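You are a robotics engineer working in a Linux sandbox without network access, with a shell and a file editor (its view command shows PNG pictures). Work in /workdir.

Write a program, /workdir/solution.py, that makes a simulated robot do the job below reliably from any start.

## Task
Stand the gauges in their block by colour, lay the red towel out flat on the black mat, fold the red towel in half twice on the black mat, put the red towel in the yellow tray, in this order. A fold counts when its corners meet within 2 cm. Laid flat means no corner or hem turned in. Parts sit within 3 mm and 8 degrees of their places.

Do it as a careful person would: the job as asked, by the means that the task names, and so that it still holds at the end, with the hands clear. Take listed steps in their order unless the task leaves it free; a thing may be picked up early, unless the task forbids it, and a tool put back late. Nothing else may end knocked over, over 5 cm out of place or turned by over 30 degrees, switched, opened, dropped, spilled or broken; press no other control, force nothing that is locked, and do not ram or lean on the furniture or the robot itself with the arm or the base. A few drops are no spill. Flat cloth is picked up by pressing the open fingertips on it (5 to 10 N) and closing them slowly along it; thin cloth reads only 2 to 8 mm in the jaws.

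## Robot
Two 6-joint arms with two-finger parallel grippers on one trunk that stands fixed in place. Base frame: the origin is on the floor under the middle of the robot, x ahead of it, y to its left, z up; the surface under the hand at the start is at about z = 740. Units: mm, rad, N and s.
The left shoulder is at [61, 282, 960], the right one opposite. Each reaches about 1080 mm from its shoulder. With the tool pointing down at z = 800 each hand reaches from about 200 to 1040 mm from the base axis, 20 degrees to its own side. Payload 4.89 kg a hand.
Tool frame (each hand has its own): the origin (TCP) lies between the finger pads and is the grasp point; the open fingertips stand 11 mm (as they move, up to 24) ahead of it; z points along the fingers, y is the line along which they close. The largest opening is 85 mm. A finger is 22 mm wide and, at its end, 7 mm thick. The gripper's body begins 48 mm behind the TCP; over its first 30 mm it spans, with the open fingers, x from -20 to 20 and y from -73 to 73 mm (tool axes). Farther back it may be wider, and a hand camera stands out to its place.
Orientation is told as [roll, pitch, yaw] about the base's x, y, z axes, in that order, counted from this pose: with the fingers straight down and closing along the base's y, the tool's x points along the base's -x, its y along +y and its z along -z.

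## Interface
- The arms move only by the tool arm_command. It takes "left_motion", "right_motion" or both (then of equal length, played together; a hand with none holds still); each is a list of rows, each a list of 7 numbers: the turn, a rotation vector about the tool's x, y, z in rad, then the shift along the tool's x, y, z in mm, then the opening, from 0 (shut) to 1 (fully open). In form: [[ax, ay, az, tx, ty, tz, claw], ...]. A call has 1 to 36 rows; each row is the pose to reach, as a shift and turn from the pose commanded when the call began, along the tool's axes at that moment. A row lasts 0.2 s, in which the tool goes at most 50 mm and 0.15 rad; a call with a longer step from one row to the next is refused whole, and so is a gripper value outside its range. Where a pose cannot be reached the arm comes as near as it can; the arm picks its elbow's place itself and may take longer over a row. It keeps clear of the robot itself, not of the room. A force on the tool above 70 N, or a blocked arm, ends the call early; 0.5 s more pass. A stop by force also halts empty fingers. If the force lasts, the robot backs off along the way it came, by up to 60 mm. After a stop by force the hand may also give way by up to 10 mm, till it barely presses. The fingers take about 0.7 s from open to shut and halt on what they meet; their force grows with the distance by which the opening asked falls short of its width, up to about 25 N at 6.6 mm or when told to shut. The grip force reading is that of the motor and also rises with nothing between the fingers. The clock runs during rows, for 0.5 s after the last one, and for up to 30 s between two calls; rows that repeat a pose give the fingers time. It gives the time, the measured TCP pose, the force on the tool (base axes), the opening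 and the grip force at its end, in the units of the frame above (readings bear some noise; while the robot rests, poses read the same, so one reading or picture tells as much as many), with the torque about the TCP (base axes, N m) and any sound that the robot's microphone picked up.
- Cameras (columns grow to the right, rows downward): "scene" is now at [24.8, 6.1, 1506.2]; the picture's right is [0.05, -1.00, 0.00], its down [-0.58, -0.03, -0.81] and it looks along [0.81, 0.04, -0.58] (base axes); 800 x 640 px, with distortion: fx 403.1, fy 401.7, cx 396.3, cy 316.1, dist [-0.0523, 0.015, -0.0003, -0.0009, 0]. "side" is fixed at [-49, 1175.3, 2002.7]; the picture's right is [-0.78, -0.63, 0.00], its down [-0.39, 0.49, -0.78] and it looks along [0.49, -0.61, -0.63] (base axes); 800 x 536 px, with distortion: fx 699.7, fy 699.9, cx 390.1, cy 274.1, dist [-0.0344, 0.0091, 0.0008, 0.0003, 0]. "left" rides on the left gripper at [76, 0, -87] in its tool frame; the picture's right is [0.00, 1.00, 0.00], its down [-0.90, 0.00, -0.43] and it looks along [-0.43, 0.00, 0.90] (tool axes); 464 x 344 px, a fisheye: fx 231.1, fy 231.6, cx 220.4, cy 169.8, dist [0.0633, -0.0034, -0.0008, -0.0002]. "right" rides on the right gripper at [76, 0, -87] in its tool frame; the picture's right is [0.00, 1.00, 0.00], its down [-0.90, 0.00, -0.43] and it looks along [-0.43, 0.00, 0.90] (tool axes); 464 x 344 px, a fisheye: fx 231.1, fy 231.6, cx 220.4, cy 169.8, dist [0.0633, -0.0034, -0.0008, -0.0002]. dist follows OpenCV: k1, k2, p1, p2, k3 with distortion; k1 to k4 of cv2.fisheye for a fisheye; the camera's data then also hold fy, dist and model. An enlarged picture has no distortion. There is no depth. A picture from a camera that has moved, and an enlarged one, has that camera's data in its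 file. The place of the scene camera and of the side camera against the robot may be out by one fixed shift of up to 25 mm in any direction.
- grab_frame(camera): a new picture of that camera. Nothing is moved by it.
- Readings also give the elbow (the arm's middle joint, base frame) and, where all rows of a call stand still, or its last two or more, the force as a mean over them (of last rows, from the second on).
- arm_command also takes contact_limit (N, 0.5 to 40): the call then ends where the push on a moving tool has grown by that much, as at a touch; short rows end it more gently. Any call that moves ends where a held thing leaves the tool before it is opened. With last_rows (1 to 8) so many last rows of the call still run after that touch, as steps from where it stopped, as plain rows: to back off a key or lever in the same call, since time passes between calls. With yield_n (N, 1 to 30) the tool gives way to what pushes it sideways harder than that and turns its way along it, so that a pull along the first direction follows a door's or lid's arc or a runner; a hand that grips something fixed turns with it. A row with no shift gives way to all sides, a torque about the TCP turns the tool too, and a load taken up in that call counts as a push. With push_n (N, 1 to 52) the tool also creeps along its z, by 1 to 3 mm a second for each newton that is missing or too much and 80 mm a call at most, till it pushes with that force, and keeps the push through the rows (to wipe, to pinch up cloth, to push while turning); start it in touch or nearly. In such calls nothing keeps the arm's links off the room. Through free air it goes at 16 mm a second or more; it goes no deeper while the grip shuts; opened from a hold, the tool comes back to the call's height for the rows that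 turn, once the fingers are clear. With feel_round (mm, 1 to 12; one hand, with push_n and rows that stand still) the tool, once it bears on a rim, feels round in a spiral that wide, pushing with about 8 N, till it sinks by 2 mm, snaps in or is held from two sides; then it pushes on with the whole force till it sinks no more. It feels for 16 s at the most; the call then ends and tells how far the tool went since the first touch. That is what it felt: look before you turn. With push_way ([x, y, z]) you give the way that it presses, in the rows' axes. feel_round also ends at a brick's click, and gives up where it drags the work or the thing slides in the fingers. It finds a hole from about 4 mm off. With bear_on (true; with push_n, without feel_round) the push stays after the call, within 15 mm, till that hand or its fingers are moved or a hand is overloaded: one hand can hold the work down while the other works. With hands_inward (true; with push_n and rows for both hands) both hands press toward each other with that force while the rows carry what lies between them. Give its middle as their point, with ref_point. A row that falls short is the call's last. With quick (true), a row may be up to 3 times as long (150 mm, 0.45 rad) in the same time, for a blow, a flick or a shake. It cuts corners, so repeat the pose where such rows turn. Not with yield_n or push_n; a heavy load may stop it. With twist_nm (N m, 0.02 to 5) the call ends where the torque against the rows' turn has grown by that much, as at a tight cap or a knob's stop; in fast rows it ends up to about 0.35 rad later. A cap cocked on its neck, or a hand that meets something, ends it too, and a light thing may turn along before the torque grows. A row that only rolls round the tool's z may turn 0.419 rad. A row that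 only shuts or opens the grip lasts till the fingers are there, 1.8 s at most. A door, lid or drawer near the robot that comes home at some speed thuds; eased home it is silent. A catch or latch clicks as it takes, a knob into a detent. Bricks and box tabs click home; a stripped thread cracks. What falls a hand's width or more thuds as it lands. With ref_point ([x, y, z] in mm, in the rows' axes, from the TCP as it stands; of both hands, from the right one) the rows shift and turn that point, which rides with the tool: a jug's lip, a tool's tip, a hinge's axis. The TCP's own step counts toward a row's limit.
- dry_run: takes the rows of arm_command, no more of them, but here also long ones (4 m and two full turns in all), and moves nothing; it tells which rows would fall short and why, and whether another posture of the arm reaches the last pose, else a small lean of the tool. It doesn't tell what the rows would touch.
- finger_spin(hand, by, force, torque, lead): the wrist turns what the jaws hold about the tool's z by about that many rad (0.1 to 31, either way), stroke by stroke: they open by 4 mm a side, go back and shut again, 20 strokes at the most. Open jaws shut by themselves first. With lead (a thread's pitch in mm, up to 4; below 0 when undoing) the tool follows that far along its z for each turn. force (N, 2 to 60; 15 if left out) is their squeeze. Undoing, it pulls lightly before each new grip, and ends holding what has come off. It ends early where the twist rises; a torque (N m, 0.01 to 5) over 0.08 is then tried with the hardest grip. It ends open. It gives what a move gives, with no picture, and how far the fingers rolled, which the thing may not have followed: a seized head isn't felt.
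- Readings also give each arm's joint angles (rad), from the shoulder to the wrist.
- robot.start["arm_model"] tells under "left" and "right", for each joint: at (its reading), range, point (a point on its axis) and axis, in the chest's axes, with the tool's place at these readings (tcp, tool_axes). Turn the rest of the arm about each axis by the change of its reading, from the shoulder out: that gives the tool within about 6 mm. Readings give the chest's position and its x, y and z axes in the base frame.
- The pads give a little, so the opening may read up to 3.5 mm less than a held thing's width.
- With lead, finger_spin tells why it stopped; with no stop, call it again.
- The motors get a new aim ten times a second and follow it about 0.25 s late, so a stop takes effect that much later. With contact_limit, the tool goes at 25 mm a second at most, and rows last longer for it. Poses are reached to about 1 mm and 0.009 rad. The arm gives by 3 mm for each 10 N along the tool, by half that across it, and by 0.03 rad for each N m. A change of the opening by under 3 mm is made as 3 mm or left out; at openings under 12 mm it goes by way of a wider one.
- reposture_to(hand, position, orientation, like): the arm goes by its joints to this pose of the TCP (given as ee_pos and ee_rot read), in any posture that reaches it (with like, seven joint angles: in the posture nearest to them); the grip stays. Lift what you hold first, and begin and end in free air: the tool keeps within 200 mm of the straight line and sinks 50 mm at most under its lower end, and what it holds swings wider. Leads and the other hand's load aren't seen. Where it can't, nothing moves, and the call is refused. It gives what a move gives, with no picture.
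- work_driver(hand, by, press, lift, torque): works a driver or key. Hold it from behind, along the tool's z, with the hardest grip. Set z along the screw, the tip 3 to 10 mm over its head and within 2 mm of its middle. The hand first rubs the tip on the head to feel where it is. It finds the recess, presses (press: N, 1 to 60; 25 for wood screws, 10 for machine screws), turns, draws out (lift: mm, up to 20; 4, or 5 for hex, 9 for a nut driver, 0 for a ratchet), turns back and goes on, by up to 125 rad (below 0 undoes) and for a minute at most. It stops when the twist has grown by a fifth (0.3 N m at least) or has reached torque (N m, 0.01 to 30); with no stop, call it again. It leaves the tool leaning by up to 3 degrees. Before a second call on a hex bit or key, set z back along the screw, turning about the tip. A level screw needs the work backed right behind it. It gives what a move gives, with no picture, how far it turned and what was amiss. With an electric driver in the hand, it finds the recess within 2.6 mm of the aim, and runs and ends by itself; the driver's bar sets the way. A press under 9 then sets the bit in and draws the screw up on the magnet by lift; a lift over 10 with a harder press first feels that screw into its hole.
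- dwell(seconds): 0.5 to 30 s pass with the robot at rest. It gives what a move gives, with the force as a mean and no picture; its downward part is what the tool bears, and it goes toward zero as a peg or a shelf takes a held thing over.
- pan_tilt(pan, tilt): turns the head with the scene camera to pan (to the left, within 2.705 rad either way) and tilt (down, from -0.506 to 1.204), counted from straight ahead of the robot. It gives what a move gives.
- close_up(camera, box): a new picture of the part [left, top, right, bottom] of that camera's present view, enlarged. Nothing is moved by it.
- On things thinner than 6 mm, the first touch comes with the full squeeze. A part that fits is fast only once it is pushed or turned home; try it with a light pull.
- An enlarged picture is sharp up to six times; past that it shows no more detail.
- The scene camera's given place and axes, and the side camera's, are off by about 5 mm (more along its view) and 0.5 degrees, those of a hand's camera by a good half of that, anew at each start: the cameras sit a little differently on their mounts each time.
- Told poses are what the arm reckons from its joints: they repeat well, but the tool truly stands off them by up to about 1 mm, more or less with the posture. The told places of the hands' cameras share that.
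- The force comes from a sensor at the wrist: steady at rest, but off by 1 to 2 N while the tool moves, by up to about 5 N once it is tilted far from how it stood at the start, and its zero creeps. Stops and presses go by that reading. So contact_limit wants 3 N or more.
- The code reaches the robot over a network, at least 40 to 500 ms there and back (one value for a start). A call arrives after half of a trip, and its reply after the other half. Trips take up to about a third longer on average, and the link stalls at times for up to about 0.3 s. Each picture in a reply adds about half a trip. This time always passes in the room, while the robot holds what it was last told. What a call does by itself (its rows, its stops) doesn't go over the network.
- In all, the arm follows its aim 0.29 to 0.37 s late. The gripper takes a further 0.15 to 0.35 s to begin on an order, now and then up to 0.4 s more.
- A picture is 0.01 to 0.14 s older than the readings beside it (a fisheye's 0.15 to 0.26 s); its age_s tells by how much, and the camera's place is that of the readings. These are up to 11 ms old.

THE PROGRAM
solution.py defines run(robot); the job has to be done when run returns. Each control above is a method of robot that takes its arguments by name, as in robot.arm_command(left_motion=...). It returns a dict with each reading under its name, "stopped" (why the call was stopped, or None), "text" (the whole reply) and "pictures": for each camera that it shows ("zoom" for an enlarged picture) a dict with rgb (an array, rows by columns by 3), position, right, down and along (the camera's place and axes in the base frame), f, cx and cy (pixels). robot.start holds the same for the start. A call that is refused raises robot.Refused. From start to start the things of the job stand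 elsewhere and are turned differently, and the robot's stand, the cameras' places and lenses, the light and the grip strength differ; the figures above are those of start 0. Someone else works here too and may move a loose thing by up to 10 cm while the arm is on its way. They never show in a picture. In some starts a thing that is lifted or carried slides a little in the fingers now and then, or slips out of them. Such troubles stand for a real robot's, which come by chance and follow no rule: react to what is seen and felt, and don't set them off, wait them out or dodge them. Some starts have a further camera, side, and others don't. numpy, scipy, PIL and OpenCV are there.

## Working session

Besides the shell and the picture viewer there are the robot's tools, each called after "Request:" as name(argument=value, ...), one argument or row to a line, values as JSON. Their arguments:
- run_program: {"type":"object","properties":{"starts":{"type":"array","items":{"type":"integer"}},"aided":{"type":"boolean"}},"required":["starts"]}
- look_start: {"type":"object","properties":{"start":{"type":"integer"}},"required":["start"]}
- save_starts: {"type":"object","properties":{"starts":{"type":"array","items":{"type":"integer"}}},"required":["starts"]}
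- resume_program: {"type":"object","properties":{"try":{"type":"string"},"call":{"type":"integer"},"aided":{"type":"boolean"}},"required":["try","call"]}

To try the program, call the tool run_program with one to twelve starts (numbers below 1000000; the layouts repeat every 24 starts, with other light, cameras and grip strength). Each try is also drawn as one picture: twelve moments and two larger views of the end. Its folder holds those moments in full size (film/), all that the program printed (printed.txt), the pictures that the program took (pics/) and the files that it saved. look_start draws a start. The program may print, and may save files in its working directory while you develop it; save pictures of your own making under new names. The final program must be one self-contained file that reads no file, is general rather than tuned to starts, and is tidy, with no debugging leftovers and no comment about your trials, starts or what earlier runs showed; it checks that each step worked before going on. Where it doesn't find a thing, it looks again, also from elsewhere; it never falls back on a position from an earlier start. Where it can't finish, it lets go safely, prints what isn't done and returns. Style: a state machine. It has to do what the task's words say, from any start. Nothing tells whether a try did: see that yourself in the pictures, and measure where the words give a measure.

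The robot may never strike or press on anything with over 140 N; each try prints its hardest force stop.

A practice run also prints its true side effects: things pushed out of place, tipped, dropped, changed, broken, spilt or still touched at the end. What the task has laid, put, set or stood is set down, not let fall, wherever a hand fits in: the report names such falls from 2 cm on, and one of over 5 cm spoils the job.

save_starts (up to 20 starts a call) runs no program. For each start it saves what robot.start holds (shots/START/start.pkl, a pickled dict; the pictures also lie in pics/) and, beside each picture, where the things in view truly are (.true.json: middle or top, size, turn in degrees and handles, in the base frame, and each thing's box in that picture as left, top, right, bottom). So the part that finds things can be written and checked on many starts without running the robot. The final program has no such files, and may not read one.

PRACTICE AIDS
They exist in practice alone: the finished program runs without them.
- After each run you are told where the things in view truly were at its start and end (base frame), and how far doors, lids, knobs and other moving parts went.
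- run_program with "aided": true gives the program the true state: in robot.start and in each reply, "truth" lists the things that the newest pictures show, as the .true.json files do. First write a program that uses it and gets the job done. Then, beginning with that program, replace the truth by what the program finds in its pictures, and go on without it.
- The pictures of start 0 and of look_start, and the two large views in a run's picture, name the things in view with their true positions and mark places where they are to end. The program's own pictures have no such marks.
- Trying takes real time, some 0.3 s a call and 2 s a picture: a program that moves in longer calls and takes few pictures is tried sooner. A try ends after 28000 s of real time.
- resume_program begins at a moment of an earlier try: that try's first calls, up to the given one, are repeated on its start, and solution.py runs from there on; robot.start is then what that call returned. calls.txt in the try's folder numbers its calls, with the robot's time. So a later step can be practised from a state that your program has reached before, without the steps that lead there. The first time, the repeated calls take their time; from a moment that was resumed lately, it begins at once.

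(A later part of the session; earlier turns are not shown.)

```bash
cd /workdir; cat src/55_towel_work.py
```

```text
# ---------------------------------------------------------------- working with the towel

TRAIL = 115.0
# The way of the fingertips that lays down a towel hanging double, as (onwards, height above the mat):
# the hems slide from their first touch on, so that none turns under.
FOLD_COURSE = ((0, 175), (0, 175), (0, 151), (40, 138), (78, 119), (116, 88), (152, 50), (178, 26), (200, 18))


class TowelWork(ClothHands):
    """Spreads the towel on the mat, folds it twice and lays it in the tray."""

    def __init__(self, rig):
        super().__init__(rig)
        self.mat = self.tray = None
        self.crease = -LEFT
        self.misses = self.pulls = 0


    # -- looking

    def look_around(self):
        self.park(*HANDS)
        return self.rig.look("scene")

    def find_mat(self):
        """Find the mat from the head, measure it with the left hand, and correct the head's place by it."""
        rough = find_mat(self.look_around(), (680, -350), (1020, 400))
        if rough is None:
            raise Retry("the black mat is not in sight")
        self.mat = find_mat(self.overhead("left", rough, 250), rough[:2] - 60, rough[:2] + 60)
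        if self.mat is None:
            raise Retry("the black mat is not in clear view")
        self.rig.seat["scene"][:3] += self.rig.views["scene"].axes.T @ (self.mat - rough)
        log('mat', rough, self.mat, truth(None, 'black mat'))

    def find_tray(self):
        """Find the tray from the head; the hands have to be parked."""
        self.obstacles["tray"] = self.tray = Tray(self.rig.look("scene"), (650, -850), (1400, self.mat[1]))

    def find_towel(self):
        """The towel's outline, wherever it lies on the table."""
        rough = Outline(self.look_around(), "towel", (520, -850), (1300, 750), TABLE + 8)
        low, high = rough.points.min(0), rough.points.max(0)
        hand = "left" if rough.middle[1] > self.mat[1] - 220 else "right"
        return self.watch(hand, (low + high) / 2, max(150.0, (high - low)[0] / 2 + 35, (high - low)[1] / 2))

    def watch_mat(self, centre, half=205):
        self.park("right")
        return self.watch("left", centre, half)

    # -- opening the towel

    def caught(self, success):
        self.misses = 0 if success else self.misses + 1
        if not success:
            raise Retry("the fingers did not catch the towel")

    def trail(self, corners):
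        """Hang the towel from a corner and draw it over the table; returns its outline, and its tail."""
        grips = [corner for corner in corners if self.corner_grip("right", corner, self.misses)]
        if not grips:
            raise Retry("the towel is out of reach")
        self.park("left")
        corner = grips[self.misses // 2 % len(grips)]
        self.caught(self.pinch({"right": self.corner_grip("right", corner, self.misses)}, 10.0))
        y = min(self.mat[1], 30.0)
        self.move_tips({"right": [vec(self.tips("right")[:2], 950)]}, 40)
        self.yaw["right"] = np.pi / 2 + self.twist["right"]
        self.move_tips({"right": [vec(720, self.tips("right")[1], 1190), vec(730, y + 110, 1190)]}, 40, 3)
        self.move_tips({"right": [vec(740, y + 20, 1055), vec(750, y - 130, 895), vec(760, y - 310, 770)]}, 25, 2)
        outline = self.watch("left", vec(770, y - 50), 195)
        tail = int(norm(outline.points - self.tips("right")).argmax())
        log('tail', norm(outline.at(tail) - self.tips('right')))
        return outline, tail

    def take_corner(self, outline):
        """Get one of the towel's own corners into the right hand: only then does it trail at full length."""
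        corners = sorted(outline.corners(), key=lambda c: c.flaw)
        for last in (False, False, True):
            outline, tail = self.trail(corners)
            if last or norm(outline.at(tail) - self.tips("right")) > 1.22 * TOWEL_SIDE:
                return outline, tail
            self.release("right")
            corners = sorted(outline.corners(), key=lambda c: norm(c.place - outline.at(tail)) + 8 * c.flaw)

    def next_corner(self, outline, trailing=None):
        """The corner that is most likely next to the held one, and how doubtful that is."""
        held = self.tips("right")

        def doubt(corner):
            reach = held - corner.place
            astray = 0 if trailing is None else 10 * max(0.0, 0.6 + unit(reach) @ trailing)
            return (corner.flaw + abs(norm(reach[:2]) - TOWEL_SIDE + 25) / 25
                    + norm(corner.sides - unit(reach)).min() / 0.4 + astray)
        corner = min(outline.corners(), key=doubt)
        log('next corner', corner.place, corner.flaw, doubt(corner), norm(held - corner.place))
        return corner, doubt(corner)

    def swing_out(self, outline, tail):
        """Lift a hem near the tail too, and lay the towel so that a corner next to the held one trails."""
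        held, options = self.tips("right"), []
        for sense in (1, -1):
            index = tail + sense * np.arange(45, 160, 5)
            outward = outline.normals[index % len(outline.points)]
            facing = np.sum(outward * unit(outline.at(index) - held), axis=1)
            good = int(np.cumprod(facing > 0.45).sum())
            k = max(good - 8, 0)
            options.append((min(good, 15) - sense * 2, outline.at(index[k]), -outward[k]))
        _, point, inward = max(options, key=lambda option: option[0])
        log('hem options', [(o[0], o[1].round()) for o in options])
        yaw = -0.5 + wrap(heading(inward) + 0.5, np.pi)
        self.caught(self.pinch({"left": (point + inward * 18, yaw, 50.0)}))
        span, y = norm(self.tips("left") - self.tips("right")) - 8, self.mat[1] - 10
        self.move_tips({hand: [vec(self.tips(hand)[:2], 880)] for hand in HANDS})
        self.sweep(span, y, [(650, 1060), (650, 1060), (650, 1020), (760, 920), (890, 810), (940, 772)])
        self.release("left")
        return self.watch("left", vec(790, y + 10), 195)

    def sweep(self, span, y, course, step=25.0):
        """Carry the held edge, span wide, along a course of (x, z)."""
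        self.move_tips({hand: [vec(x, y + SIDE[hand] * span / 2, z) for x, z in course] for hand in HANDS},
                       step, 2)

    def open_up(self, outline):
        """From any heap to two neighbouring corners in the hands."""
        outline, tail = self.take_corner(outline)
        (corner, doubt), trailing = self.next_corner(outline), None
        if doubt > 2.0 or not self.corner_grip("left", corner, 0):
            outline, trailing = self.swing_out(outline, tail), -AHEAD
        for size in range(len(CORNER_GRIPS)):
            grip = self.corner_grip("left", self.next_corner(outline, trailing)[0], size)
            if grip and self.pinch({"left": grip}):
                return
            self.release("left")
            outline = self.watch("left", outline.middle, 195)
        raise Retry("the fingers did not catch a second corner")

    def best_hem(self, outline):
        """Two clean corners within reach with a hem between them, and the side on which the towel lies."""
        corners, pairs = outline.corners(), []
        for a, b in ((a, b) for a in corners for b in corners if a is not b):
            length, along = norm(b.place - a.place), unit(b.place - a.place)
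            flaw = (max(a.flaw, b.flaw) + abs(length - TOWEL_SIDE) / 25
                    + (norm(a.sides[0] - along) + norm(b.sides[1] + along)) / 0.7)
            for body, pair in ((1, (a, b)), (-1, (b, a))):
                crossed = along[1] * body + 1
                if outline.area < 0.7 * TOWEL_SIDE ** 2 and (body < 0 or crossed > 0.3):
                    continue
                if flaw < 2.4 and crossed < 1.3 and all(self.corner_grip(h, c, 0, body) for h, c in zip(HANDS, pair)):
                    pairs.append((flaw + crossed, pair, body))
        log('hems', [(round(p[0], 1), p[2]) for p in pairs])
        return min(pairs, key=lambda p: p[0])[1:] if pairs else None

    def take_hem(self, pair, body):
        self.park("left")
        grips = {hand: self.corner_grip(hand, corner, self.misses, body) for hand, corner in zip(HANDS, pair)}
        self.caught(all(grips.values()) and self.pinch(grips))

    def lay_out(self, body):
        """Hang the towel from the held hem, stretch that and draw it onto the mat; returns the outline."""
        rig, (x, y) = self.rig, self.mat[:2]
        self.move_tips({hand: [vec(self.tips(hand)[:2], 880)] for hand in HANDS})
        for hand in HANDS:
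            self.yaw[hand] = heading(AHEAD * body - LEFT * SIDE[hand]) + self.twist[hand]
        self.sweep(235, y, [(780, 1100)], 35)
        rig.move({hand: [(rig.aim[hand][0] + LEFT * SIDE[hand] * 42, None, None)] for hand in HANDS},
                 step=3, contact_limit=3)
        span = self.tips("left")[1] - self.tips("right")[1] - 5
        log('stretched', span, rig.force('left'), rig.force('right'), tnote())
        rig.zoom('scene', box_around(vec(780, y, 930), np.array([0, 220, 200])))
        first = x + (160 if body > 0 else -215)
        self.sweep(span, y, [(first - body * along, z) for along, z in (
            (0, 1090), (0, 1090), (0, 1045), (45, 1024), (130, 950), (250, 828), (310, 774), (360, 760))])
        self.release(*HANDS)
        self.pulls = 0
        return self.watch_mat(vec(first - body * 215, y))

    # -- smoothing

    def is_flat(self, quad):
        log('quad', quad.corners[:, :2].round().tolist(), 'len', quad.lengths.round(), 'gap', norm(quad.gaps).round(), 'bulge', quad.bulge,
            'rough', (1000 * np.array([quad.outline.roughness(c) for c in quad.corners])).round(1))
        return (quad.outline.whole and quad.outline.area > 0.975 * TOWEL_SIDE ** 2
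                and quad.lengths.min() > TOWEL_SIDE - 9 and quad.bulge < 9 and norm(quad.gaps).max() < 7.5)

    def is_placed(self, quad):
        return (abs(quad.yaw) < 0.3 and abs(quad.corners - self.mat)[:, :2].max() < MAT_HALF - 6
                and quad.centre[0] < self.mat[0] + 25)

    def can_smooth(self, quad):
        """Whether drawing the towel to and fro along the mat may be enough to flatten it."""
        missing = abs(quad.missing() @ turn(UP, quad.yaw))
        return (quad.outline.area > 0.84 * TOWEL_SIDE ** 2 and self.pulls < 4 and abs(quad.yaw) < 0.25
                and abs(quad.corners - self.mat)[:, 1].max() < MAT_HALF - 6
                and missing[:, 0].max() < 60 and missing[:, 1].max() < (40, 25, 18, 14)[self.pulls])

    def smooth(self, quad):
        """Press on two corners and draw the towel over the mat, which turns out what lies under it."""
        onwards = quad.centre[0] < self.mat[0] - 15
        shift = way(quad.yaw) * np.clip(self.mat[0] + (14 if onwards else -42) - quad.centre[0], -100, 100)
        ends = quad.corners[[0, 3] if onwards else [1, 2]] - quad.gaps[[0, 3] if onwards else [1, 2]]
        spread = unit(ends[0] - ends[1]) * np.clip((TOWEL_SIDE - norm(ends[0] - ends[1])) / 2, 1, 10)
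        starts = ends + unit(quad.centre - ends) * 24
        log('smooth', shift, spread, quad.missing()[:, :2].round().tolist())
        self.pulls += 1
        self.rub({hand: (start, start + shift + spread * SIDE[hand]) for hand, start in zip(HANDS, starts)})
        return self.watch_mat(quad.centre + shift)

    # -- folding

    def fold_once(self, quad):
        """Lift the middles of the side hems, so that the halves hang together, and lay them down."""
        sides = dict(zip(HANDS, (quad.side(1), quad.side(3))))
        across = unit(sides["left"][0] - sides["right"][0])
        self.caught(self.pinch({hand: (middle - across * SIDE[hand] * 22, heading(-across * SIDE[hand]), 56.0)
                                for hand, (middle, _) in sides.items()}, 3.0))
        span = norm(self.tips("left") - self.tips("right")) - 1
        self.move_tips({hand: [vec(self.tips(hand)[:2], 925)] for hand in HANDS}, 25)
        self.yaw = {hand: -SIDE[hand] * np.pi / 2 for hand in HANDS}
        x, y = self.mat[0] - 232, self.mat[1]
        self.sweep(span, y, [(x, 925)] + [(x + along, MAT_TOP + up) for along, up in FOLD_COURSE])
        self.release(*HANDS)
        return self.watch_mat(vec(x + 140, y), 160)

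    def is_folded_once(self, quad):
        log('once', terr(1), quad.corners[:, :2].round().tolist(), 'len', quad.lengths.round(), 'gap', norm(quad.gaps).round(), 'bulge', quad.bulge)
        return (abs(quad.lengths[[1, 3]] - TOWEL_SIDE / 2 - 3).max() < 9 and quad.bulge < 11
                and abs(quad.lengths[[0, 2]] - TOWEL_SIDE - 2).max() < 12)

    def take_both_layers(self, hand, hem, inward):
        """Push the upper layer back from the hem, and rock the fingertips onto the lower one."""
        yaw, opening = heading(inward), 56.0
        spot = vec((hem - inward * 10)[:2], MAT_TOP + 6)
        place, axes = on_fingertip_edge(spot, yaw, -0.25, opening)
        self.hover({hand: (place, axes, opening)}, 0.0)
        self.press({hand: [HOLD] * 7 + [(place + inward * 22, None, None), HOLD]}, 6.0, stay=True)
        spot = spot + self.rig.aim[hand][0] - place
        self.press({hand: [(*on_fingertip_edge(spot, yaw, lean, opening), None)
                           for lean in (-0.125, 0, 0.125, 0.25, 0.375, 0.5)] + [HOLD] * 2}, 6.0, 48.0, stay=True)

    def fold_again(self, quad):
        """Lift the middles of the crease and of both hems, and lay the halves down to the right."""
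        rig = self.rig
        crease, hem = quad.side(0)[0], quad.side(2)[0]
        inward = unit(crease - hem)
        self.crease = np.cross(inward, UP)
        place = crease - inward * 13 + UP * (3 + tip_ahead(60))

        def ease(option):
            hand, lead, askew = option
            spare = min(spare_reach(hand, place + self.crease * (along - lead) + UP * up,
                                    tool(heading(-inward) + askew)) for along, up in FOLD_COURSE[1::2] + ((lead, 18), (200, 18)))
            return min(spare, 12) - abs(lead - 120) / 50 - abs(askew) * 40
        far, lead, askew = max(itertools.product(HANDS, range(50, 210, 15), (0, 0.08, -0.08, 0.16, -0.16)), key=ease)
        log('fold plan', far, lead, askew, ease((far, lead, askew)))
        self.park("left")
        self.take_both_layers(HANDS[far == "left"], hem, inward)
        self.hover({far: (place, tool(heading(-inward) + askew), 60.0)}, 3.0)
        self.caught(self.gather(HANDS))
        for hand in HANDS:
            p, a = rig.measured(hand); rig.zoom(hand, box_around(p + a[:, 2] * 22, np.array([34, 34, 20])))
        feet = {hand: rig.aim[hand][0] + UP * (MAT_TOP - self.tips(hand)[2]) for hand in HANDS}
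        self.carry(rig.rows({hand: [(feet[hand] + UP * up, None, None) for up in (100, 180)] for hand in HANDS}, 25, 2))
        log('hanging', tnote(), [rig.force(h) for h in HANDS])
        rig.zoom('scene', box_around(vec(quad.centre[:2], 860), np.array([100, 100, 130])))
        self.carry(rig.rows({hand: [(feet[hand] + self.crease * (along - lead) + UP * up, None, None)
                                    for along, up in FOLD_COURSE] for hand in HANDS}, 25, 2))
        log('laid', tnote())
        self.release(*HANDS)
        self.park(*HANDS)
        return self.watch_mat(quad.centre + self.crease * (135 - lead), 140)

    def is_folded_twice(self, quad):
        log('twice', terr(2), quad.corners[:, :2].round().tolist(), 'len', quad.lengths.round(), 'gap', norm(quad.gaps).round(), 'bulge', quad.bulge, round(quad.outline.area / TOWEL_SIDE ** 2, 3))
        return (0.235 < quad.outline.area / TOWEL_SIDE ** 2 < 0.28 and quad.bulge < 18
                and abs(quad.lengths - TOWEL_SIDE / 2 - 4).max() < 16)

    # -- the tray

    def watch_tray(self):
        """Measure the tray with the left hand's camera, which stays clear of the right arm's way."""
        near = self.tray.centre
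        sight = near - vec(700, self.mat[1] + 130, 1100)
        place, axes = viewpoint(near, norm(sight), heading(sight), np.arctan2(norm(sight[:2]), -sight[2]))
        if norm(self.rig.aim["left"][0] - place) > 30:
            self.rig.travel("left", place, axes, FULL_OPEN, settle=2)
        view = self.rig.zoom("left", box_around(near, vec(230, 230, 0)))
        self.obstacles["tray"] = self.tray = Tray(view, near[:2] - 290, near[:2] + 290)
        return self.tray.centre, self.tray.inward

    def stow(self, quad):
        """Take the packet by its last crease and draw it over the rim into the tray."""
        rig = self.rig
        edge, out = max((quad.side(k) for k in range(4)), key=lambda side: side[1] @ self.crease)
        tray, inward = self.watch_tray()
        self.caught(self.scoop("right", edge, out))
        twist = wrap(self.yaw["right"] - heading(out))

        def pose(spot, ahead):
            return fingertips_at("right", spot, heading(ahead) + twist)

        def draw(course, step):
            self.carry(rig.rows({"right": [(*pose(*point), None) for point in course]}, step, 2))
            self.crease = course[-1][1]

        first, last = self.tips("right") - out * TRAIL, tray - inward * (TRAY_HALF + 25 + TRAIL)
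        if (first - last) @ inward < 30 or abs(np.cross(first - last, inward)[2]) > 100:
            bow, t = norm((last - first)[:2]) * 0.4, np.linspace(0, 1, 191)[:, None]
            curve = ((1 - t) ** 3 * first + 3 * (1 - t) ** 2 * t * (first + out * bow)
                     + 3 * (1 - t) * t ** 2 * (last - inward * bow / 2) + t ** 3 * last) * [1, 1, 0]
            aheads = unit(np.gradient(curve, axis=0))[10::10]
            spots = curve[10::10] + aheads * TRAIL
            spots[:, 2] = MAT_TOP + 20 + 40 * ramp(norm(spots - spots[-1]), 70, 0)
            draw(list(zip(spots, aheads)), 20)
            log('at rim', terr(2), tnote())
            before = tray
            tray, inward = self.watch_tray()
            if norm(tray - before) > 15:
                draw([(tray - inward * along + UP * 60, inward) for along in (TRAY_HALF + 70, TRAY_HALF + 25)], 20)
        depth = min(50.0, 1070 - norm(tray[:2] - (60, -420)))
        done = (self.tips("right") - tray) @ inward
        draw([(tray + inward * along + UP * up, inward)
              for along, up in ((-90, 63), (-30, 43), (depth - 30, 28), (depth, 20)) if along > min(done, depth - 1)], 15)
        log('in tray', depth, terr(2), tnote())
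        self.release("right", opening=36.0)
        self.park("left")
        return self.watch("right", tray, 165)

    def is_stowed(self, outline):
        quad = Quad(outline)
        log('stowed', terr(2), self.tray.spread(outline.points).max(), 'len', quad.lengths.round(), 'gap', norm(quad.gaps).round(), 'bulge', quad.bulge, round(outline.area / TOWEL_SIDE ** 2, 3))
        return self.tray.spread(outline.points).max() < TRAY_HALF + 12
```

```bash
cd /workdir; cat src/10_base.py
```

```text
import itertools

import numpy as np
import cv2
from scipy import ndimage, optimize
from scipy.spatial.transform import Rotation

TABLE = 740.0
HANDS = ("left", "right")
SIDE = {"left": 1.0, "right": -1.0}
UP = np.array([0.0, 0.0, 1.0])
TOOL_DOWN = np.diag([-1.0, 1.0, -1.0])
FULL_OPEN = 85.0
CAMERA = np.array([76.0, 0.0, -87.0])
CAMERA_AXES = np.array([[0.0, -0.902, -0.4317], [1.0, 0.0, 0.0], [0.0, -0.4317, 0.902]])
HOLD = (None, None, None)

# Hue, its spread, and the saturations between which a pixel begins to count.
HUES = {"red": (1, 8, 0.2, 0.55), "orange": (23, 4.5, 0.35, 0.68), "yellow": (48, 6, 0.25, 0.6),
        "green": (135, 20, 0.15, 0.45), "blue": (222, 14, 0.25, 0.52), "wood": (32.5, 5, 0.25, 0.42),
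        "stand": (215, 35, 0.03, 0.08), "towel": (1, 12, 0.08, 0.42)}


class Failed(Exception):
    """A step that could not be brought to its end."""


class Retry(Exception):
    """Something was not as expected: look again and choose anew."""


# ---------------------------------------------------------------- geometry

def vec(*parts):
    return np.hstack(parts).astype(float)


def unit(v):
    v = np.asarray(v, float)
    return v / (np.linalg.norm(v, axis=-1, keepdims=True) + 1e-12)


def norm(v):
    return np.linalg.norm(v, axis=-1)


def wrap(angle, period=2 * np.pi):
    return (angle + period / 2) % period - period / 2


def heading(v):
    return float(np.arctan2(v[1], v[0]))


def way(angle):
    return np.array([np.cos(angle), np.sin(angle), 0.0])


def turn(axis, angle):
    return Rotation.from_rotvec(np.asarray(axis, float) * angle).as_matrix()


def turn_between(a, b):
    return Rotation.from_matrix(a.T @ b).as_rotvec()


def tool(yaw=0.0, lean=0.0):
    """Tool axes: turned by yaw, the fingers leaning by lean towards the heading yaw."""
    return turn(UP, yaw) @ turn([0, 1, 0], -lean) @ TOOL_DOWN


def split(axes):
    """Tool axes as a yaw and a swing (a rotation vector) away from straight down."""
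    pivot = np.cross(-UP, axes[:, 2])
    swing = unit(pivot) * np.arctan2(norm(pivot), -axes[2, 2])
    return heading(-(turn(swing, -1) @ axes)[:, 0]), swing


def tip_ahead(width):
    """How far the fingertips stand ahead of the TCP at this opening."""
    sine = -0.096 + width / 114.3
    return 11.0 + 57.15 * (np.sqrt(1 - sine ** 2) - 0.766)


def arm_posture(hand, place, axes):
    """The arm's heading, the reach that it has to spare (mm), and the places of its wrist joints."""
    base = vec(60, 420 * SIDE[hand], 960)
    wrist = place - 242 * axes[:, 2]
    out = (wrist - base)[:2]
    bearing = heading(out) + np.arcsin(np.clip(134 * SIDE[hand] / norm(out), -1, 1))
    across = way(bearing + np.pi / 2)
    link = unit(np.cross(axes[:, 2], across))
    joint = wrist - 100 * link
    stretch = np.hypot((joint - base) @ way(bearing), joint[2] - base[2])
    roll = np.arctan2(link @ axes[:, 1], -link @ axes[:, 0])
    spare = min(816 - stretch, stretch - 200, (3.03 - abs(roll)) * 300, (0.92 - abs(axes[:, 2] @ across)) * 500)
    return bearing, spare, np.array([wrist, joint, joint + across * SIDE[hand] * 127])


def spare_reach(hand, place, axes):
    return arm_posture(hand, place, axes)[1]


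def within_reach(hand, place, axes):
    """The place, drawn towards the shoulder as far as the arm's length demands."""
    inwards = unit(vec((60, 420 * SIDE[hand]) - place[:2], 0))
    for _ in range(40):
        if spare_reach(hand, place, axes) > 3 or spare_reach(hand, place + inwards, axes) <= spare_reach(hand, place, axes):
            break
        place = place + inwards * 4
    return place


def hand_points(width):
    """Points on the skin of the gripper and its camera, in the tool frame."""
    tip, inner, points = tip_ahead(width), width / 2, []
    for back in (0, 5, 10, 15, 20, 26, 32, 38, 46, 54, 62):
        outer = np.interp(back, (0, 18, 38, 66), (inner + 7.5, inner + 9, inner + 16, 70))
        half = np.interp(back, (20, 38, 54), (11, 14, 20))
        for y in np.linspace(inner, outer, 2 + int((outer - inner) / 14)):
            points += [(x, y * s, tip - back) for x in np.linspace(-half, half, 5) for s in (1, -1)]
    points += [(x, y, z) for x in (-20, 0, 20) for y in np.linspace(-73, 73, 13) for z in (-48, -63, -78)]
    points += [way(a) * 43 + UP * z for a in np.arange(16) * np.pi / 8 for z in range(-80, -200, -20)]
    points += [CAMERA + (x, y, z) for x in (-36, -18, 0, 20) for y in (-20, 0, 20) for z in (-24, -8, 10)]
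    return np.array(points, float)


# ---------------------------------------------------------------- cameras

class Picture:
    """A picture with its camera model."""

    def __init__(self, data):
        self.rgb = np.ascontiguousarray(data["rgb"])
        self.place = np.array(data["position"], float)
        axes = np.array([data["right"], data["down"], data["along"]], float).T
        u, _, vt = np.linalg.svd(axes)
        self.axes = u @ vt
        self.focal = np.array([data["f"], data.get("fy", data["f"])], float)
        self.centre = np.array([data["cx"], data["cy"]], float)
        self.model = data.get("model") if data.get("dist") is not None else None
        self.dist = np.array(data["dist"], float) if self.model else None
        self.size = np.array(self.rgb.shape[1::-1])
        self.told = (self.place, self.axes)
        self.white = np.full(3, 140.0)
        self.fingers = np.zeros(self.rgb.shape[:2], np.float32)
        self.maps = {}

    def mount(self, offset):
        """Correct the told pose by a shift and a turn in the camera's own axes."""
        place, axes = self.told
        self.place = place + axes @ offset[:3]
        self.axes = axes @ Rotation.from_rotvec(offset[3:]).as_matrix()
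        return self

    def mark_fingers(self, place, axes, width):
        """Note which pixels of a hand camera's picture show that hand's own fingers."""
        points = hand_points(width)
        for side in (1, -1):
            finger = points[(points[:, 1] * side > 0) & (points[:, 2] > -47)] * [1.1, 1.02, 1] + UP
            for part in (finger[finger[:, 2] > -12], finger[finger[:, 2] < 0]):
                part = part @ axes.T + place
                part = part[unit(part - self.place) @ self.axes[:, 2] > 0.1]
                if len(part):
                    cv2.fillConvexPoly(self.fingers, cv2.convexHull(self.pixel(part).astype(np.int32)), 1.0)

    def pixel(self, points):
        x, y, z = np.moveaxis((np.asarray(points, float) - self.place) @ self.axes, -1, 0)
        if self.model == "fisheye":
            r = np.hypot(x, y) + 1e-9
            t = np.arctan2(r, z)
            scale = t * np.polyval(vec(self.dist[::-1], 1), t * t) / r
            u, v = x * scale, y * scale
        else:
            z = np.maximum(z, 1e-3)
            u, v = x / z, y / z
            if self.model:
                k1, k2, p1, p2, k3 = self.dist
                r2 = u * u + v * v
                s = 1 + r2 * (k1 + r2 * (k2 + r2 * k3))
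                u, v = (u * s + 2 * p1 * u * v + p2 * (r2 + 2 * u * u),
                        v * s + p1 * (r2 + 2 * v * v) + 2 * p2 * u * v)
        return np.stack([u, v], -1) * self.focal + self.centre

    def ray(self, pixels):
        pixels = np.asarray(pixels, float)
        flat = (pixels.reshape(-1, 2) - self.centre) / self.focal
        if self.model == "fisheye":
            bent = norm(flat) + 1e-9
            t = bent.copy()
            for _ in range(12):
                t = bent / np.polyval(vec(self.dist[::-1], 1), t * t)
            rays = np.c_[flat * (np.sin(t) / bent)[:, None], np.cos(t)]
        else:
            if self.model:
                flat = cv2.undistortPoints(flat[:, None], np.eye(3), self.dist)[:, 0]
            rays = unit(np.c_[flat, np.ones(len(flat))])
        return (rays @ self.axes.T).reshape(pixels.shape[:-1] + (3,))

    def on_level(self, pixels, z):
        rays = self.ray(pixels)
        return self.place + rays * ((z - self.place[2]) / np.minimum(rays[..., 2:], -1e-3))

    def shows(self, points, margin=0):
        at = self.pixel(points)
        return np.all((at >= margin) & (at <= self.size - 1 - margin), axis=-1)

    def read(self, image, points, outside=0.0):
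        """The values of an image of this picture's size at points of the room."""
        at = self.pixel(points).astype(np.float32)
        flat = at.reshape(-1, 2)
        padded = np.pad(flat, ((0, -len(flat) % 256), (0, 0))).reshape(-1, 256, 2)
        values = cv2.remap(image, padded, None, cv2.INTER_LINEAR,
                           borderMode=cv2.BORDER_CONSTANT, borderValue=[outside] * 4)
        return values.reshape((-1,) + image.shape[2:])[:len(flat)].reshape(at.shape[:-1] + image.shape[2:])

    def likeness(self, name):
        """For each pixel, from 0 to 1, how well it fits a named colour."""
        if "hsv" not in self.maps:
            balanced = cv2.GaussianBlur((self.rgb / self.white).astype(np.float32), (0, 0), 0.8)
            self.maps["hsv"] = cv2.split(cv2.cvtColor(balanced, cv2.COLOR_RGB2HSV))
        if name not in self.maps:
            hue, saturation, value = self.maps["hsv"]
            if name == "black":
                fit = ramp(np.log(value + 0.02), np.log(0.8), np.log(0.28)) * ramp(saturation, 0.5, 0.3)
                fit = fit * (1 - self.fingers)
            elif name == "mat":
                fit = ramp(value, 0.75, 0.6) * ramp(saturation, 0.4, 0.25)
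            else:
                middle, spread, pale, full = HUES[name]
                fit = (ramp(abs(wrap(hue - middle, 360)), 1.7 * spread, spread)
                       * ramp(saturation, pale, full) * ramp(value, 0.1, 0.2))
                if name == "stand":
                    fit = fit * ramp(value, 0.65, 0.8) * ramp(saturation, 0.35, 0.25)
            self.maps[name] = fit.astype(np.float32)
        return self.maps[name]


def ramp(x, zero, one):
    return np.clip((x - zero) / (one - zero), 0, 1)


def level_grid(low, high, step, z):
    """Points on a level; rows run along x and columns along y."""
    x, y = np.meshgrid(np.arange(low[0], high[0], step), np.arange(low[1], high[1], step), indexing="ij")
    return np.stack([x, y, np.full_like(x, z, dtype=float)], -1)


def find_edges(view, image, points, normals, reach):
    """How far along each normal the image falls off most steeply, and by how much."""
    steps = np.linspace(-reach, reach, 33)
    profiles = view.read(image, points[:, None] + normals[:, None] * steps[:, None], np.nan)
    fall = np.nan_to_num(-ndimage.gaussian_filter1d(profiles, 1.3, axis=1, order=1, mode="nearest"))
    best = np.clip((fall * (1 - 0.6 * (steps / reach) ** 2)).argmax(1), 1, 31)
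    before, peak, after = (fall[np.arange(len(best)), best + k] for k in (-1, 0, 1))
    between = np.clip(0.5 * (after - before) / np.maximum(2 * peak - before - after, 1e-6), -1, 1)
    strength = np.clip(peak * max(3.3, 16.0 / reach), 0, 1)
    return steps[best] + between * reach / 16, strength


def solve_robustly(slopes, misses, weights, scale, damping):
    """Least squares in which misses far beyond scale count for little."""
    change, trust = np.zeros(slopes.shape[1]), weights
    for _ in range(5):
        change = np.linalg.solve(slopes.T @ (slopes * trust[:, None]) + np.diag(damping),
                                 slopes.T @ (trust * misses))
        trust = weights / (1 + ((misses - slopes @ change) / scale) ** 2) ** 2
    return change, trust


# ---------------------------------------------------------------- the robot

class Rig:
    """The robot, moved by poses in the base frame."""

    def __init__(self, robot):
        self.robot = robot
        self.now = dict(robot.start)
        self.views = {name: Picture(data) for name, data in robot.start["pictures"].items()}
        self.seat = {name: np.zeros(6) for name in self.views}
        self.white = {name: np.full(3, 140.0) for name in self.views}
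        self.aim = {h: self.measured(h) for h in HANDS}
        self.opening = {h: min(FULL_OPEN, self.width(h)) for h in HANDS}

    def call(self, control, **arguments):
        reply = getattr(self.robot, control)(**arguments)
        self.now.update({k: v for k, v in reply.items() if k != "pictures"})
        return reply

    def measured(self, hand):
        axes = Rotation.from_euler("xyz", self.now[hand + "_ee_rot"]).as_matrix() @ TOOL_DOWN
        return np.array(self.now[hand + "_ee_pos"], float), axes

    def width(self, hand):
        return float(self.now[hand + "_grip_width"])

    def force(self, hand):
        return np.array(self.now[hand + "_wrist_force"], float)

    def joints(self, hand):
        return np.array(self.now[hand + "_joint angles"], float)

    def rows(self, paths, step, settle=0):
        """Cut paths of (place, axes, opening) into poses a row apart, in step for both hands."""
        last = {h: (*self.aim[h], self.opening[h]) for h in paths}
        poses = {h: [] for h in paths}
        for i in range(max(len(path) for path in paths.values())):
            goal, turns, count = {}, {}, 1
            for h, path in paths.items():
                given = path[min(i, len(path) - 1)]
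                place, axes, opening = (old if new is None else new for old, new in zip(last[h], given))
                goal[h] = (place if given[0] is None else within_reach(h, place, axes), axes, opening)
                turns[h] = []
                for place, axes, _ in (last[h], goal[h]):
                    yaw, swing = split(axes)
                    bearing = arm_posture(h, place, axes)[0]
                    turns[h].append(vec(bearing + wrap(yaw - bearing), swing))
                change = turns[h][1] - turns[h][0]
                count = max(count, norm(goal[h][0] - last[h][0]) / step,
                            (abs(change[0]) + norm(change[1:])) / 0.145)
            count = int(np.ceil(count - 1e-6))
            for h in paths:
                (p0, _, w0), (p1, _, w1), (t0, t1) = last[h], goal[h], turns[h]
                for share in np.arange(1, count + 1) / count:
                    t = t0 + (t1 - t0) * share
                    poses[h].append((p0 + (p1 - p0) * share, turn(t[1:], 1) @ tool(t[0]),
                                     w0 + (w1 - w0) * share))
            last = goal
        return {h: p + p[-1:] * settle for h, p in poses.items()}

    def play(self, poses, **options):
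        """Send poses as rows; stop at the first call that ends early."""
        total = len(next(iter(poses.values())))
        for first in range(0, total, 36):
            motions = {}
            for h, track in poses.items():
                place, axes = self.aim[h]
                motions[h + "_motion"] = [
                    vec(turn_between(axes, a), axes.T @ (p - place),
                        np.clip(w / FULL_OPEN, 0, 1)).tolist()
                    for p, a, w in track[first:first + 36]]
            reply = self.call("arm_command", **motions, **options)
            for h, track in poses.items():
                place, axes, self.opening[h] = track[first:first + 36][-1]
                got, got_axes = self.measured(h)
                strayed = norm(got - place) > 2.5 or norm(turn_between(axes, got_axes)) > 0.02
                self.aim[h] = (got, got_axes) if strayed or reply["stopped"] else (place, axes)
            if reply["stopped"]:
                break
        return reply

    def move(self, paths, step=48.0, settle=0, **options):
        return self.play(self.rows(paths, step, settle), **options)

    def go(self, hand, place=None, axes=None, opening=None, **options):
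        return self.move({hand: [(place, axes, opening)]}, **options)

    def trim(self, hand, place, axes):
        """Come to a pose as exactly as the readings tell."""
        self.go(hand, place, axes, step=15, settle=2)
        if norm(self.measured(hand)[0] - place) > 0.4:
            self.aim[hand] = self.measured(hand)
            self.go(hand, place, axes, step=15, settle=2)

    def travel(self, hand, place, axes, opening=None, height=890.0, settle=1):
        """Go to a pose by way of a safe height."""
        here = self.aim[hand][0]
        path = []
        if here[2] < height - 1:
            path += [(vec(here[:2], height), None, None)] * 2
        path.append((vec(place[:2], max(place[2], height)), axes, opening))
        if place[2] < height - 1:
            path += [HOLD, HOLD, (place, axes, opening)]
        return self.move({hand: path}, settle=settle)

    def squeeze(self, hand, opening, rows=5):
        return self.move({hand: [(None, None, opening)]}, settle=rows)

    def develop(self, camera, data):
        view = Picture(data).mount(self.seat[camera])
        view.white = self.white[camera]
        if camera in HANDS:
            view.mark_fingers(*self.measured(camera), self.width(camera))
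        return view

    def look(self, camera):
        self.views[camera] = self.develop(camera, self.call("grab_frame", camera=camera)["pictures"][camera])
        return self.views[camera]

    def zoom(self, camera, points, margin=4):
        """An enlarged picture of these points of the room."""
        lens = self.views[camera]
        if camera in HANDS:
            place, axes = self.measured(camera)
            lens.told = (place + axes @ CAMERA, axes @ CAMERA_AXES)
            lens.mount(self.seat[camera])
        at = lens.pixel(points)
        low = np.clip(at.min(0) - margin, 0, lens.size - 41)
        high = np.clip(at.max(0) + margin, low + 40, lens.size - 1)
        box = [int(b) for b in vec(low, high)]
        return self.develop(camera, self.call("close_up", camera=camera, box=box)["pictures"]["zoom"])

    def balance(self, camera, view, low, high):
        """Take the bare table top in this picture as grey."""
        grid = level_grid(low, high, 6, TABLE).reshape(-1, 3)
        colours = view.read(view.rgb, grid[view.shows(grid)]).astype(float)
        colours = colours[colours.min(1) > 0.72 * colours.max(1)]
        if len(colours) > 50:
            bright = colours.sum(1)
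            self.white[camera] = np.median(colours[bright > 0.75 * np.percentile(bright, 85)], axis=0)
        view.white, view.maps = self.white[camera], {}


def viewpoint(target, distance, yaw=0.0, slant=0.0):
    """The tool pose from which its camera sees the target, clear of the fingers, at this slant."""
    axes = tool(yaw, slant - 0.2)
    sight = turn(UP, yaw) @ vec(np.sin(slant), 0, -np.cos(slant))
    return target - sight * distance - axes @ CAMERA, axes


def box_around(centre, half):
    return np.array([centre + np.array([x, y, z]) * half for x in (-1, 1) for y in (-1, 1) for z in (-1, 1)])
```

```bash
cd /workdir; cat src/40_towel_vision.py src/60_job.py src/y1.py src/dev_hook.py dev/build.sh; ls dev src/old; ls
```

```text
# ---------------------------------------------------------------- seeing the towel, the mat and the tray

MAT_TOP = TABLE + 2.0
MAT_HALF = 220.0
TRAY_HALF = 120.0
TRAY_RIM = TABLE + 30.0
TOWEL_SIDE = 328.0
AHEAD = way(0.0)
LEFT = way(np.pi / 2)


class Outline:
    """The largest patch of a colour on a level: a closed line of points 1 mm apart, anticlockwise."""

    def __init__(self, view, colour, low, high, z=MAT_TOP + 1):
        self.grid = level_grid(low, high, 1.0, z)
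        patch = (view.read(view.likeness(colour), self.grid) > 0.5).astype(np.uint8)
        patch = cv2.morphologyEx(patch, cv2.MORPH_CLOSE, np.ones((3, 3), np.uint8))
        patch = cv2.morphologyEx(patch, cv2.MORPH_OPEN, np.ones((3, 3), np.uint8))
        lines = cv2.findContours(patch, cv2.RETR_EXTERNAL, cv2.CHAIN_APPROX_NONE)[0]
        line = max(lines, key=cv2.contourArea, default=None)
        if line is None or cv2.contourArea(line) < 3000:
            raise Retry(f"no {colour} patch is in sight")
        self.mask = cv2.drawContours(np.zeros_like(patch), [line], -1, 1, -1)
        self.area = float(self.mask.sum())
        self.middle = self.grid[self.mask > 0].mean(0)
        self.shade = view.read(np.log(view.rgb.sum(2) + 20.0).astype(np.float32), self.grid)
        points = ndimage.gaussian_filter1d(line[:, 0, ::-1] + np.array(low, float), 1.0, axis=0, mode="wrap")
        if cv2.contourArea(points.astype(np.float32), True) < 0:
            points = points[::-1]
        run = vec(0, np.cumsum(norm(np.diff(points, axis=0))))
        marks = np.arange(0, run[-1], 1.0)
        self.points = np.c_[np.interp(marks, run, points[:, 0]), np.interp(marks, run, points[:, 1]),
                            np.full(len(marks), z)]
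        index = np.arange(len(marks))
        self.normals = unit(np.cross(self.at(index + 7) - self.at(index - 7), UP))
        beyond = self.points + self.normals * 3
        hidden = (view.read(view.fingers, beyond, 1.0) > 0.5) | np.any(
            (beyond[:, :2] < low) | (beyond[:, :2] > high), axis=1)
        self.whole = hidden.sum() < 5

    def at(self, index):
        return self.points[np.asarray(index, int) % len(self.points)]

    def nearest(self, point):
        return self.points[norm(self.points - point).argmin()]

    def line(self, first, last):
        """A straight line through a stretch: a point, its direction from first to last, and the worst miss."""
        points = self.at(np.linspace(first, last, 24))
        centre = points.mean(0)
        along = np.linalg.svd(points - centre)[2][0]
        along = along * np.sign(along @ (points[-1] - points[0]))
        return centre, along, norm(np.cross(points - centre, along)).max()

    def corners(self):
        """The places where the line turns outwards."""
        index = np.arange(len(self.points))
        before, after = self.points - self.at(index - 22), self.at(index + 22) - self.points
        bend = np.arctan2(np.cross(before, after)[:, 2], np.sum(before * after, 1))
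        peaks = (bend > min(0.6, 0.9 * bend.max())) & (bend == ndimage.maximum_filter1d(bend, 31, mode="wrap"))
        return [Corner(self, i) for i in index[peaks]]

    def roughness(self, point, radius=75.0):
        """How much folds and ridges mottle the cloth round a point."""
        slope = ndimage.gaussian_gradient_magnitude(self.shade, 1.0)
        inner = (cv2.erode(self.mask, np.ones((9, 9), np.uint8)) > 0) & (norm(self.grid - point) < radius)
        return float(np.sqrt(np.mean(slope[inner] ** 2))) if inner.any() else 1.0


class Corner:
    """A corner of an outline; its flaw tells how far it is from a clean, square one."""

    def __init__(self, outline, index):
        fits = [outline.line(index + sense * 7, index + sense * 42) for sense in (1, -1)]
        (p, a, _), (q, b, _) = fits
        self.sides = np.array([a, b])
        self.inward = unit(a + b)
        meet = p + a * np.cross(q - p, b)[2] / max(np.cross(a, b)[2], 0.2)
        blunt = norm(meet - outline.at(index))
        self.place = meet if blunt < 6 else outline.at(index)
        self.flaw = abs(np.arcsin(np.clip(a @ b, -1, 1))) / 0.25 + max(f[2] for f in fits) / 3 + blunt / 7


class Quad:
    """Straight lines through the far, left, near and right side of an outline.

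    Corner k is where side k meets the next one.
    """

    def __init__(self, outline):
        self.outline = outline
        self.yaw = np.angle(np.sum((outline.normals[:, 0] + 1j * outline.normals[:, 1]) ** 4)) / 4
        offsets = outline.points - outline.middle
        lines = []
        for k in range(4):
            out, along = way(self.yaw + k * np.pi / 2), way(self.yaw + (k + 1) * np.pi / 2)
            depth = offsets @ out
            on = (outline.normals @ out > 0.9) & (depth > depth.max() - 35)
            slopes, fit = np.c_[np.ones(on.sum()), offsets[on] @ along], np.zeros(2)
            weights = np.ones(on.sum())
            for _ in range(6):
                fit = solve_robustly(slopes, depth[on] - depth.max(), weights, 50.0, [0.1, 3e3])[0]
                weights = 0.02 + ramp(depth[on] - depth.max() - slopes @ fit, -4, -1)
            lines.append(vec((out - along * fit[1])[:2], depth.max() + fit[0]))
        pairs = [np.array([lines[k], lines[(k + 1) % 4]]) for k in range(4)]
        self.corners = np.array([outline.middle + vec(np.linalg.solve(p[:, :2], p[:, 2]), 0) for p in pairs])
        self.centre = self.corners.mean(0)
        self.lengths = norm(self.corners - np.roll(self.corners, 1, axis=0))
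        self.gaps = self.corners - [outline.nearest(corner) for corner in self.corners]
        polygon = self.corners[:, :2].astype(np.float32)
        self.bulge = max(abs(cv2.pointPolygonTest(polygon, tuple(p[:2]), True)) for p in outline.points[::4])

    def side(self, k):
        """The middle of a side, on the outline itself, and the side's outward direction."""
        first, last = self.corners[k - 1], self.corners[k]
        along, middle = unit(last - first), (first + last) / 2
        out = np.cross(along, UP)
        offsets = self.outline.points - middle
        near = (abs(offsets @ along) < 30) & (abs(offsets @ out) < 40)
        return middle + out * (np.median(offsets[near] @ out) if near.any() else 0.0), out

    def missing(self):
        """For each corner, the way from the cloth to where that corner of the open towel belongs."""
        ways = self.gaps.copy()
        rough = [self.outline.roughness(corner) for corner in self.corners]
        for k in range(4):
            end, other = (k, k - 1) if rough[k] > rough[k - 1] else (k - 1, k)
            ways[end] += unit(self.corners[end] - self.corners[other]) * max(0.0, TOWEL_SIDE - self.lengths[k])
        return ways


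def find_mat(view, low, high):
    """The middle of the black mat, or None."""
    step = 4.0
    span = int(MAT_HALF / step) + 6
    grid = level_grid(np.array(low) - span * step, np.array(high) + span * step, step, MAT_TOP)
    dark = (view.read(view.likeness("mat"), grid, 0.5) - 0.5).astype(np.float32)
    edge = abs(level_grid([-span * step] * 2, [(span + 0.5) * step] * 2, step, 0)).max(-1) - MAT_HALF
    shape = np.where(edge > 0, -1.0, np.where(edge > -24, 1.0, 0.1)).astype(np.float32)
    scores = cv2.matchTemplate(dark, shape, cv2.TM_CCORR) / (0.5 * abs(shape).sum())
    i, j = np.unravel_index(scores.argmax(), scores.shape)
    return grid[i + span, j + span] if scores[i, j] > 0.3 else None


class Tray:
    """The yellow tray: its middle, and the direction into it over the rim that faces the robot."""

    def __init__(self, view, low, high):
        outline = Outline(view, "yellow", low, high, (TABLE + TRAY_RIM) / 2)
        centre, size, angle = cv2.minAreaRect(outline.points[:, :2].astype(np.float32))
        log('tray', np.array(centre), np.array(size), float(np.degrees(wrap(np.radians(angle), np.pi / 2))), outline.whole, (truth(None, 'towel tray') or {}).get('top'))
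        if not 2 * TRAY_HALF - 25 < min(size) <= max(size) < 2 * TRAY_HALF + 85:
            raise Retry("the tray is not in clear view")
        self.centre, self.inward = vec(centre, MAT_TOP), way(wrap(np.radians(angle), np.pi / 2))

    def spread(self, points):
        """How far points lie from the middle, counted towards the nearest rim."""
        return abs((points - self.centre) @ turn(UP, heading(self.inward)))[..., :2].max(-1)

    def distance(self, points):
        """Distance of points from the rim."""
        return np.hypot(np.maximum(abs(self.spread(points) - TRAY_HALF) - 4, 0),
                        np.maximum(points[..., 2] - TRAY_RIM, 0))


# ---------------------------------------------------------------- the job

class Job:
    """A state machine: each state is a method that does one step, checks it and returns the next state."""

    STEPS = ("the gauges are not all standing in their block", "the towel has not been laid out flat",
             "the towel is not folded twice", "the towel is not in the tray")

    def __init__(self, robot):
        self.rig = Rig(robot)
        self.gauges, self.towel = GaugeWork(self.rig), TowelWork(self.rig)
        self.outline, self.done, self.body, self.hem_tries = None, 0, 1, 0
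        # For each state: how often it may be entered, and where to go on if it meets something unexpected.
        self.states = {
            self.find_places: (3, self.find_places),
            self.survey_gauges: (25, self.survey_gauges),
            self.move_gauge: (50, self.survey_gauges),
            self.check_gauges: (5, self.survey_gauges),
            self.find_towel: (25, self.find_towel),
            self.judge_towel: (80, self.find_towel),
            self.open_towel: (9, self.find_towel),
            self.lay_towel: (12, self.find_towel),
            self.smooth_towel: (45, self.find_towel),
            self.fold_once: (6, self.find_towel),
            self.fold_again: (6, self.find_towel),
            self.find_packet: (5, self.find_packet),
            self.stow_towel: (5, self.find_packet)}

    def run(self, state=None):
        state, visits = state or self.find_places, dict.fromkeys(self.states, 0)
        while state is not None:
            limit, fallback = self.states[state]
            visits[state] += 1
            if visits[state] > limit:
                raise Failed(f"the step {state.__name__} keeps going wrong")
            log('STATE', state.__name__)
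            try:
                state = state()
            except (Retry, self.rig.robot.Refused) as trouble:
                log('RETRY', trouble)
                self.let_go()
                state = fallback

    def let_go(self):
        """Lower whatever the hands may hold until it rests, open them and lift them clear."""
        rig = self.rig
        rig.aim = {hand: rig.measured(hand) for hand in HANDS}
        shut = [hand for hand in HANDS if rig.opening[hand] == 0]
        high = [hand for hand in shut if rig.aim[hand][0][2] > 820]
        if high:
            shift = AHEAD * max(0.0, 730 - min(rig.aim[hand][0][0] for hand in high))
            rig.move({hand: [(rig.aim[hand][0] + shift, None, None),
                             (vec((rig.aim[hand][0] + shift)[:2], min(rig.aim[hand][0][2], 880)), None, None)]
                      for hand in high}, step=30)
        if shut:
            rig.move({hand: [(vec(rig.aim[hand][0][:2], TABLE + 42 - 30 * (rig.width(hand) > 13)), None, None)]
                      for hand in shut}, step=5, contact_limit=4)
            rig.move({hand: [(None, None, min(FULL_OPEN, rig.width(hand) + 36))] for hand in shut}, settle=6)
        low = [hand for hand in HANDS if rig.aim[hand][0][2] < 850]
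        if low:
            rig.move({hand: [(vec(rig.aim[hand][0][:2], 880), None, None)] for hand in low}, step=20)

    # -- the gauges

    def find_places(self):
        rig, towel = self.rig, self.towel
        towel.park(*HANDS)
        rig.call("pan_tilt", pan=0.0, tilt=0.72)
        scene = rig.look("scene")
        rig.balance("scene", scene, (620, -500), (1050, 550))
        rig.balance("right", rig.views["right"], (600, -700), (1050, 700))
        self.gauges.find_block(scene)
        towel.find_mat()
        towel.obstacles["block"] = self.gauges.block
        return self.survey_gauges

    def survey_gauges(self):
        self.gauges.survey()
        return self.move_gauge

    def move_gauge(self):
        gauge = self.gauges.choose()
        if gauge is None:
            return self.check_gauges
        self.gauges.handle(gauge)
        return self.move_gauge

    def check_gauges(self):
        if not self.gauges.check_block():
            return self.survey_gauges
        self.towel.obstacles.update(self.gauges.gauges)
        if self.gauges.stand:
            self.towel.obstacles["stand"] = self.gauges.stand
        self.done = 1
        return self.find_towel

    # -- the towel

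    def find_towel(self):
        self.done = 1
        self.outline = self.towel.find_towel()
        return self.judge_towel

    def judge_towel(self):
        quad = Quad(self.outline)
        if self.towel.is_flat(quad) and self.towel.is_placed(quad):
            self.done, self.hem_tries = 2, 0
            return self.fold_once
        return self.smooth_towel if self.towel.can_smooth(quad) else self.open_towel

    def open_towel(self):
        hem = self.hem_tries < 2 and self.towel.best_hem(self.outline)
        if hem:
            self.towel.take_hem(*hem)
        else:
            self.towel.open_up(self.outline)
        self.body, self.hem_tries = (hem[1], self.hem_tries + 1) if hem else (1, 0)
        return self.lay_towel

    def lay_towel(self):
        self.outline = self.towel.lay_out(self.body)
        return self.judge_towel

    def smooth_towel(self):
        self.outline = self.towel.smooth(Quad(self.outline))
        return self.judge_towel

    def fold_once(self):
        self.outline = self.towel.fold_once(Quad(self.outline))
        return self.fold_again if self.towel.is_folded_once(Quad(self.outline)) else self.judge_towel

    def fold_again(self):
        self.outline = self.towel.fold_again(Quad(self.outline))
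        if not self.towel.is_folded_twice(Quad(self.outline)):
            return self.judge_towel
        self.done = 3
        return self.find_packet

    def find_packet(self):
        self.towel.park(*HANDS)
        self.towel.find_tray()
        self.outline = self.towel.find_towel()
        return self.stow_towel if self.towel.is_folded_twice(Quad(self.outline)) else self.judge_towel

    def stow_towel(self):
        self.outline = self.towel.stow(Quad(self.outline))
        if not self.towel.is_stowed(self.outline):
            return self.stow_towel
        self.done = 4
        return None
class _Late(Exception): pass
def run(robot):
    job=Job(robot); job.find_places()
    for s in job.states: job.states[s]=(99,job.states[s][1])
    job.towel.obstacles['gauges']=g=Plate('g',(42,65),70,[0]); g.top[:2]=job.gauges.block.top[:2]; g.yaw=job.gauges.block.yaw
    job.towel.park(*HANDS); job.towel.find_tray()
    op=job.open_towel
    def open_towel():
        if _time.time()-_T0>LIMIT: raise _Late()
        return op()
    job.open_towel=open_towel; job.states[open_towel]=job.states[op]
    try:
        while True: job.run(job.find_towel); log('CYCLE DONE')
    except Failed as e: log('FAILED',e); print(e)
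    except _Late: pass
LIMIT=1900


# ---- development only
import time as _time, pickle as _pickle, traceback as _tb, os as _os
_REC = []
_T0 = _time.time()
def log(*a):
    with open('log.txt', 'a') as f:
        f.write(f"[{_REC[-1]['n'] if _REC else 0} t={_REC[-1]['reply'].get('clock') if _REC else 0} w={_time.time()-_T0:.0f}] " + ' '.join(np.array2string(x, precision=2, suppress_small=True, separator=',').replace('\n', '') if isinstance(x, np.ndarray) else (f'{x:.2f}' if isinstance(x, float) else str(x)) for x in a) + '\n')
def truth(rig, name=None):
    for r in reversed(_REC):
        t = r['reply'].get('truth') or []
        t = t.get('things', []) if isinstance(t, dict) else t
        for x in t:
            if x['name'] == name: return x
class _Spy:
    def __init__(s, robot):
        s._r = robot; s.start = robot.start; s.Refused = robot.Refused; s._keep('start', {}, robot.start)
    def _keep(s, name, args, reply):
        r = {k: v for k, v in reply.items() if k != 'pictures'}
        r['pictures'] = {c: {k: (cv2.imencode('.png', v)[1] if k == 'rgb' and _KEEP else None if k == 'rgb' else v) for k, v in p.items()} for c, p in reply.get('pictures', {}).items()}
        _REC.append(dict(n=len(_REC), name=name, args=args, reply=r, wall=_time.time() - _T0))
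    def __getattr__(s, name):
        def f(**a):
            r = getattr(s._r, name)(**a); s._keep(name, a, r); return r
        return f
_KEEP = False
_run = run
def run(robot):
    try:
        _run(_Spy(robot))
    except Exception:
        log(_tb.format_exc()); print(_tb.format_exc()[-600:])
    finally:
        _pickle.dump(_REC, open('rec.pkl', 'wb'))
def describe(rig, g, colour=None):
    t = truth(rig, (colour or (g.colour if g else '')) + ' pin gauge')
    out = [] if g is None else [g.centre, 'tilt', float(np.degrees(g.tilt)), 'head', float(np.degrees(heading(g.axis))), 'score', float(g.score)]
    if t: out += ['| true', (g.centre - g.axis * 10 - t['centre']) if g else np.array(t['centre']), t['tilt']]
    return out or [None]
def tnote():
    t = truth(None, 'red towel')
    return f"| {np.array(t['own_corners']).astype(int).tolist()} {t['lies_open']}".replace(', ', ',') if t else ''
def terr(n):
    t = truth(None, 'red towel')
    if not t: return ''
    c = np.array(t['own_corners'], float); d = norm(c[:, None] - c[None])
    return f"ERR{n}={d.max() if n == 2 else min(max(d[0,1],d[2,3]),max(d[0,3],d[1,2])):.0f}"
#!/bin/bash
# usage: build.sh main-file(s)
cd /workdir; cat src/[1-6]*.py "$@" src/dev_hook.py > solution.py; python3 -m py_compile solution.py && echo built
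dev:
b1.py
b2.py
b3.py
brief.py
build.sh
c1.py
calls.py
cat.py
ed.py
g1.py
g2.py
geo.py
lg.sh
m0.png
m1.png
m1.py
m2.py
m3.py
p1.py
q1.py
q2.py
r1.py
r2.py
recs.py
sl.py
strip.py
t1.py
tl.sh
truths.txt
v.png

src/old:
40_towel_vision.py
50_towel_work.py
x1.py
x10.py
x11.py
x12.py
x13.py
x14.py
x15.py
x16.py
x17.py
x18.py
x19.py
x2.py
x20.py
x21.py
x22.py
x23.py
x24.py
x3.py
x4.py
x5.py
x6.py
x7.py
x8.py
x9.py
xlib.py
xlib2.py
__pycache__
dev
pics
runs
shots
solution.py
src
start0
```

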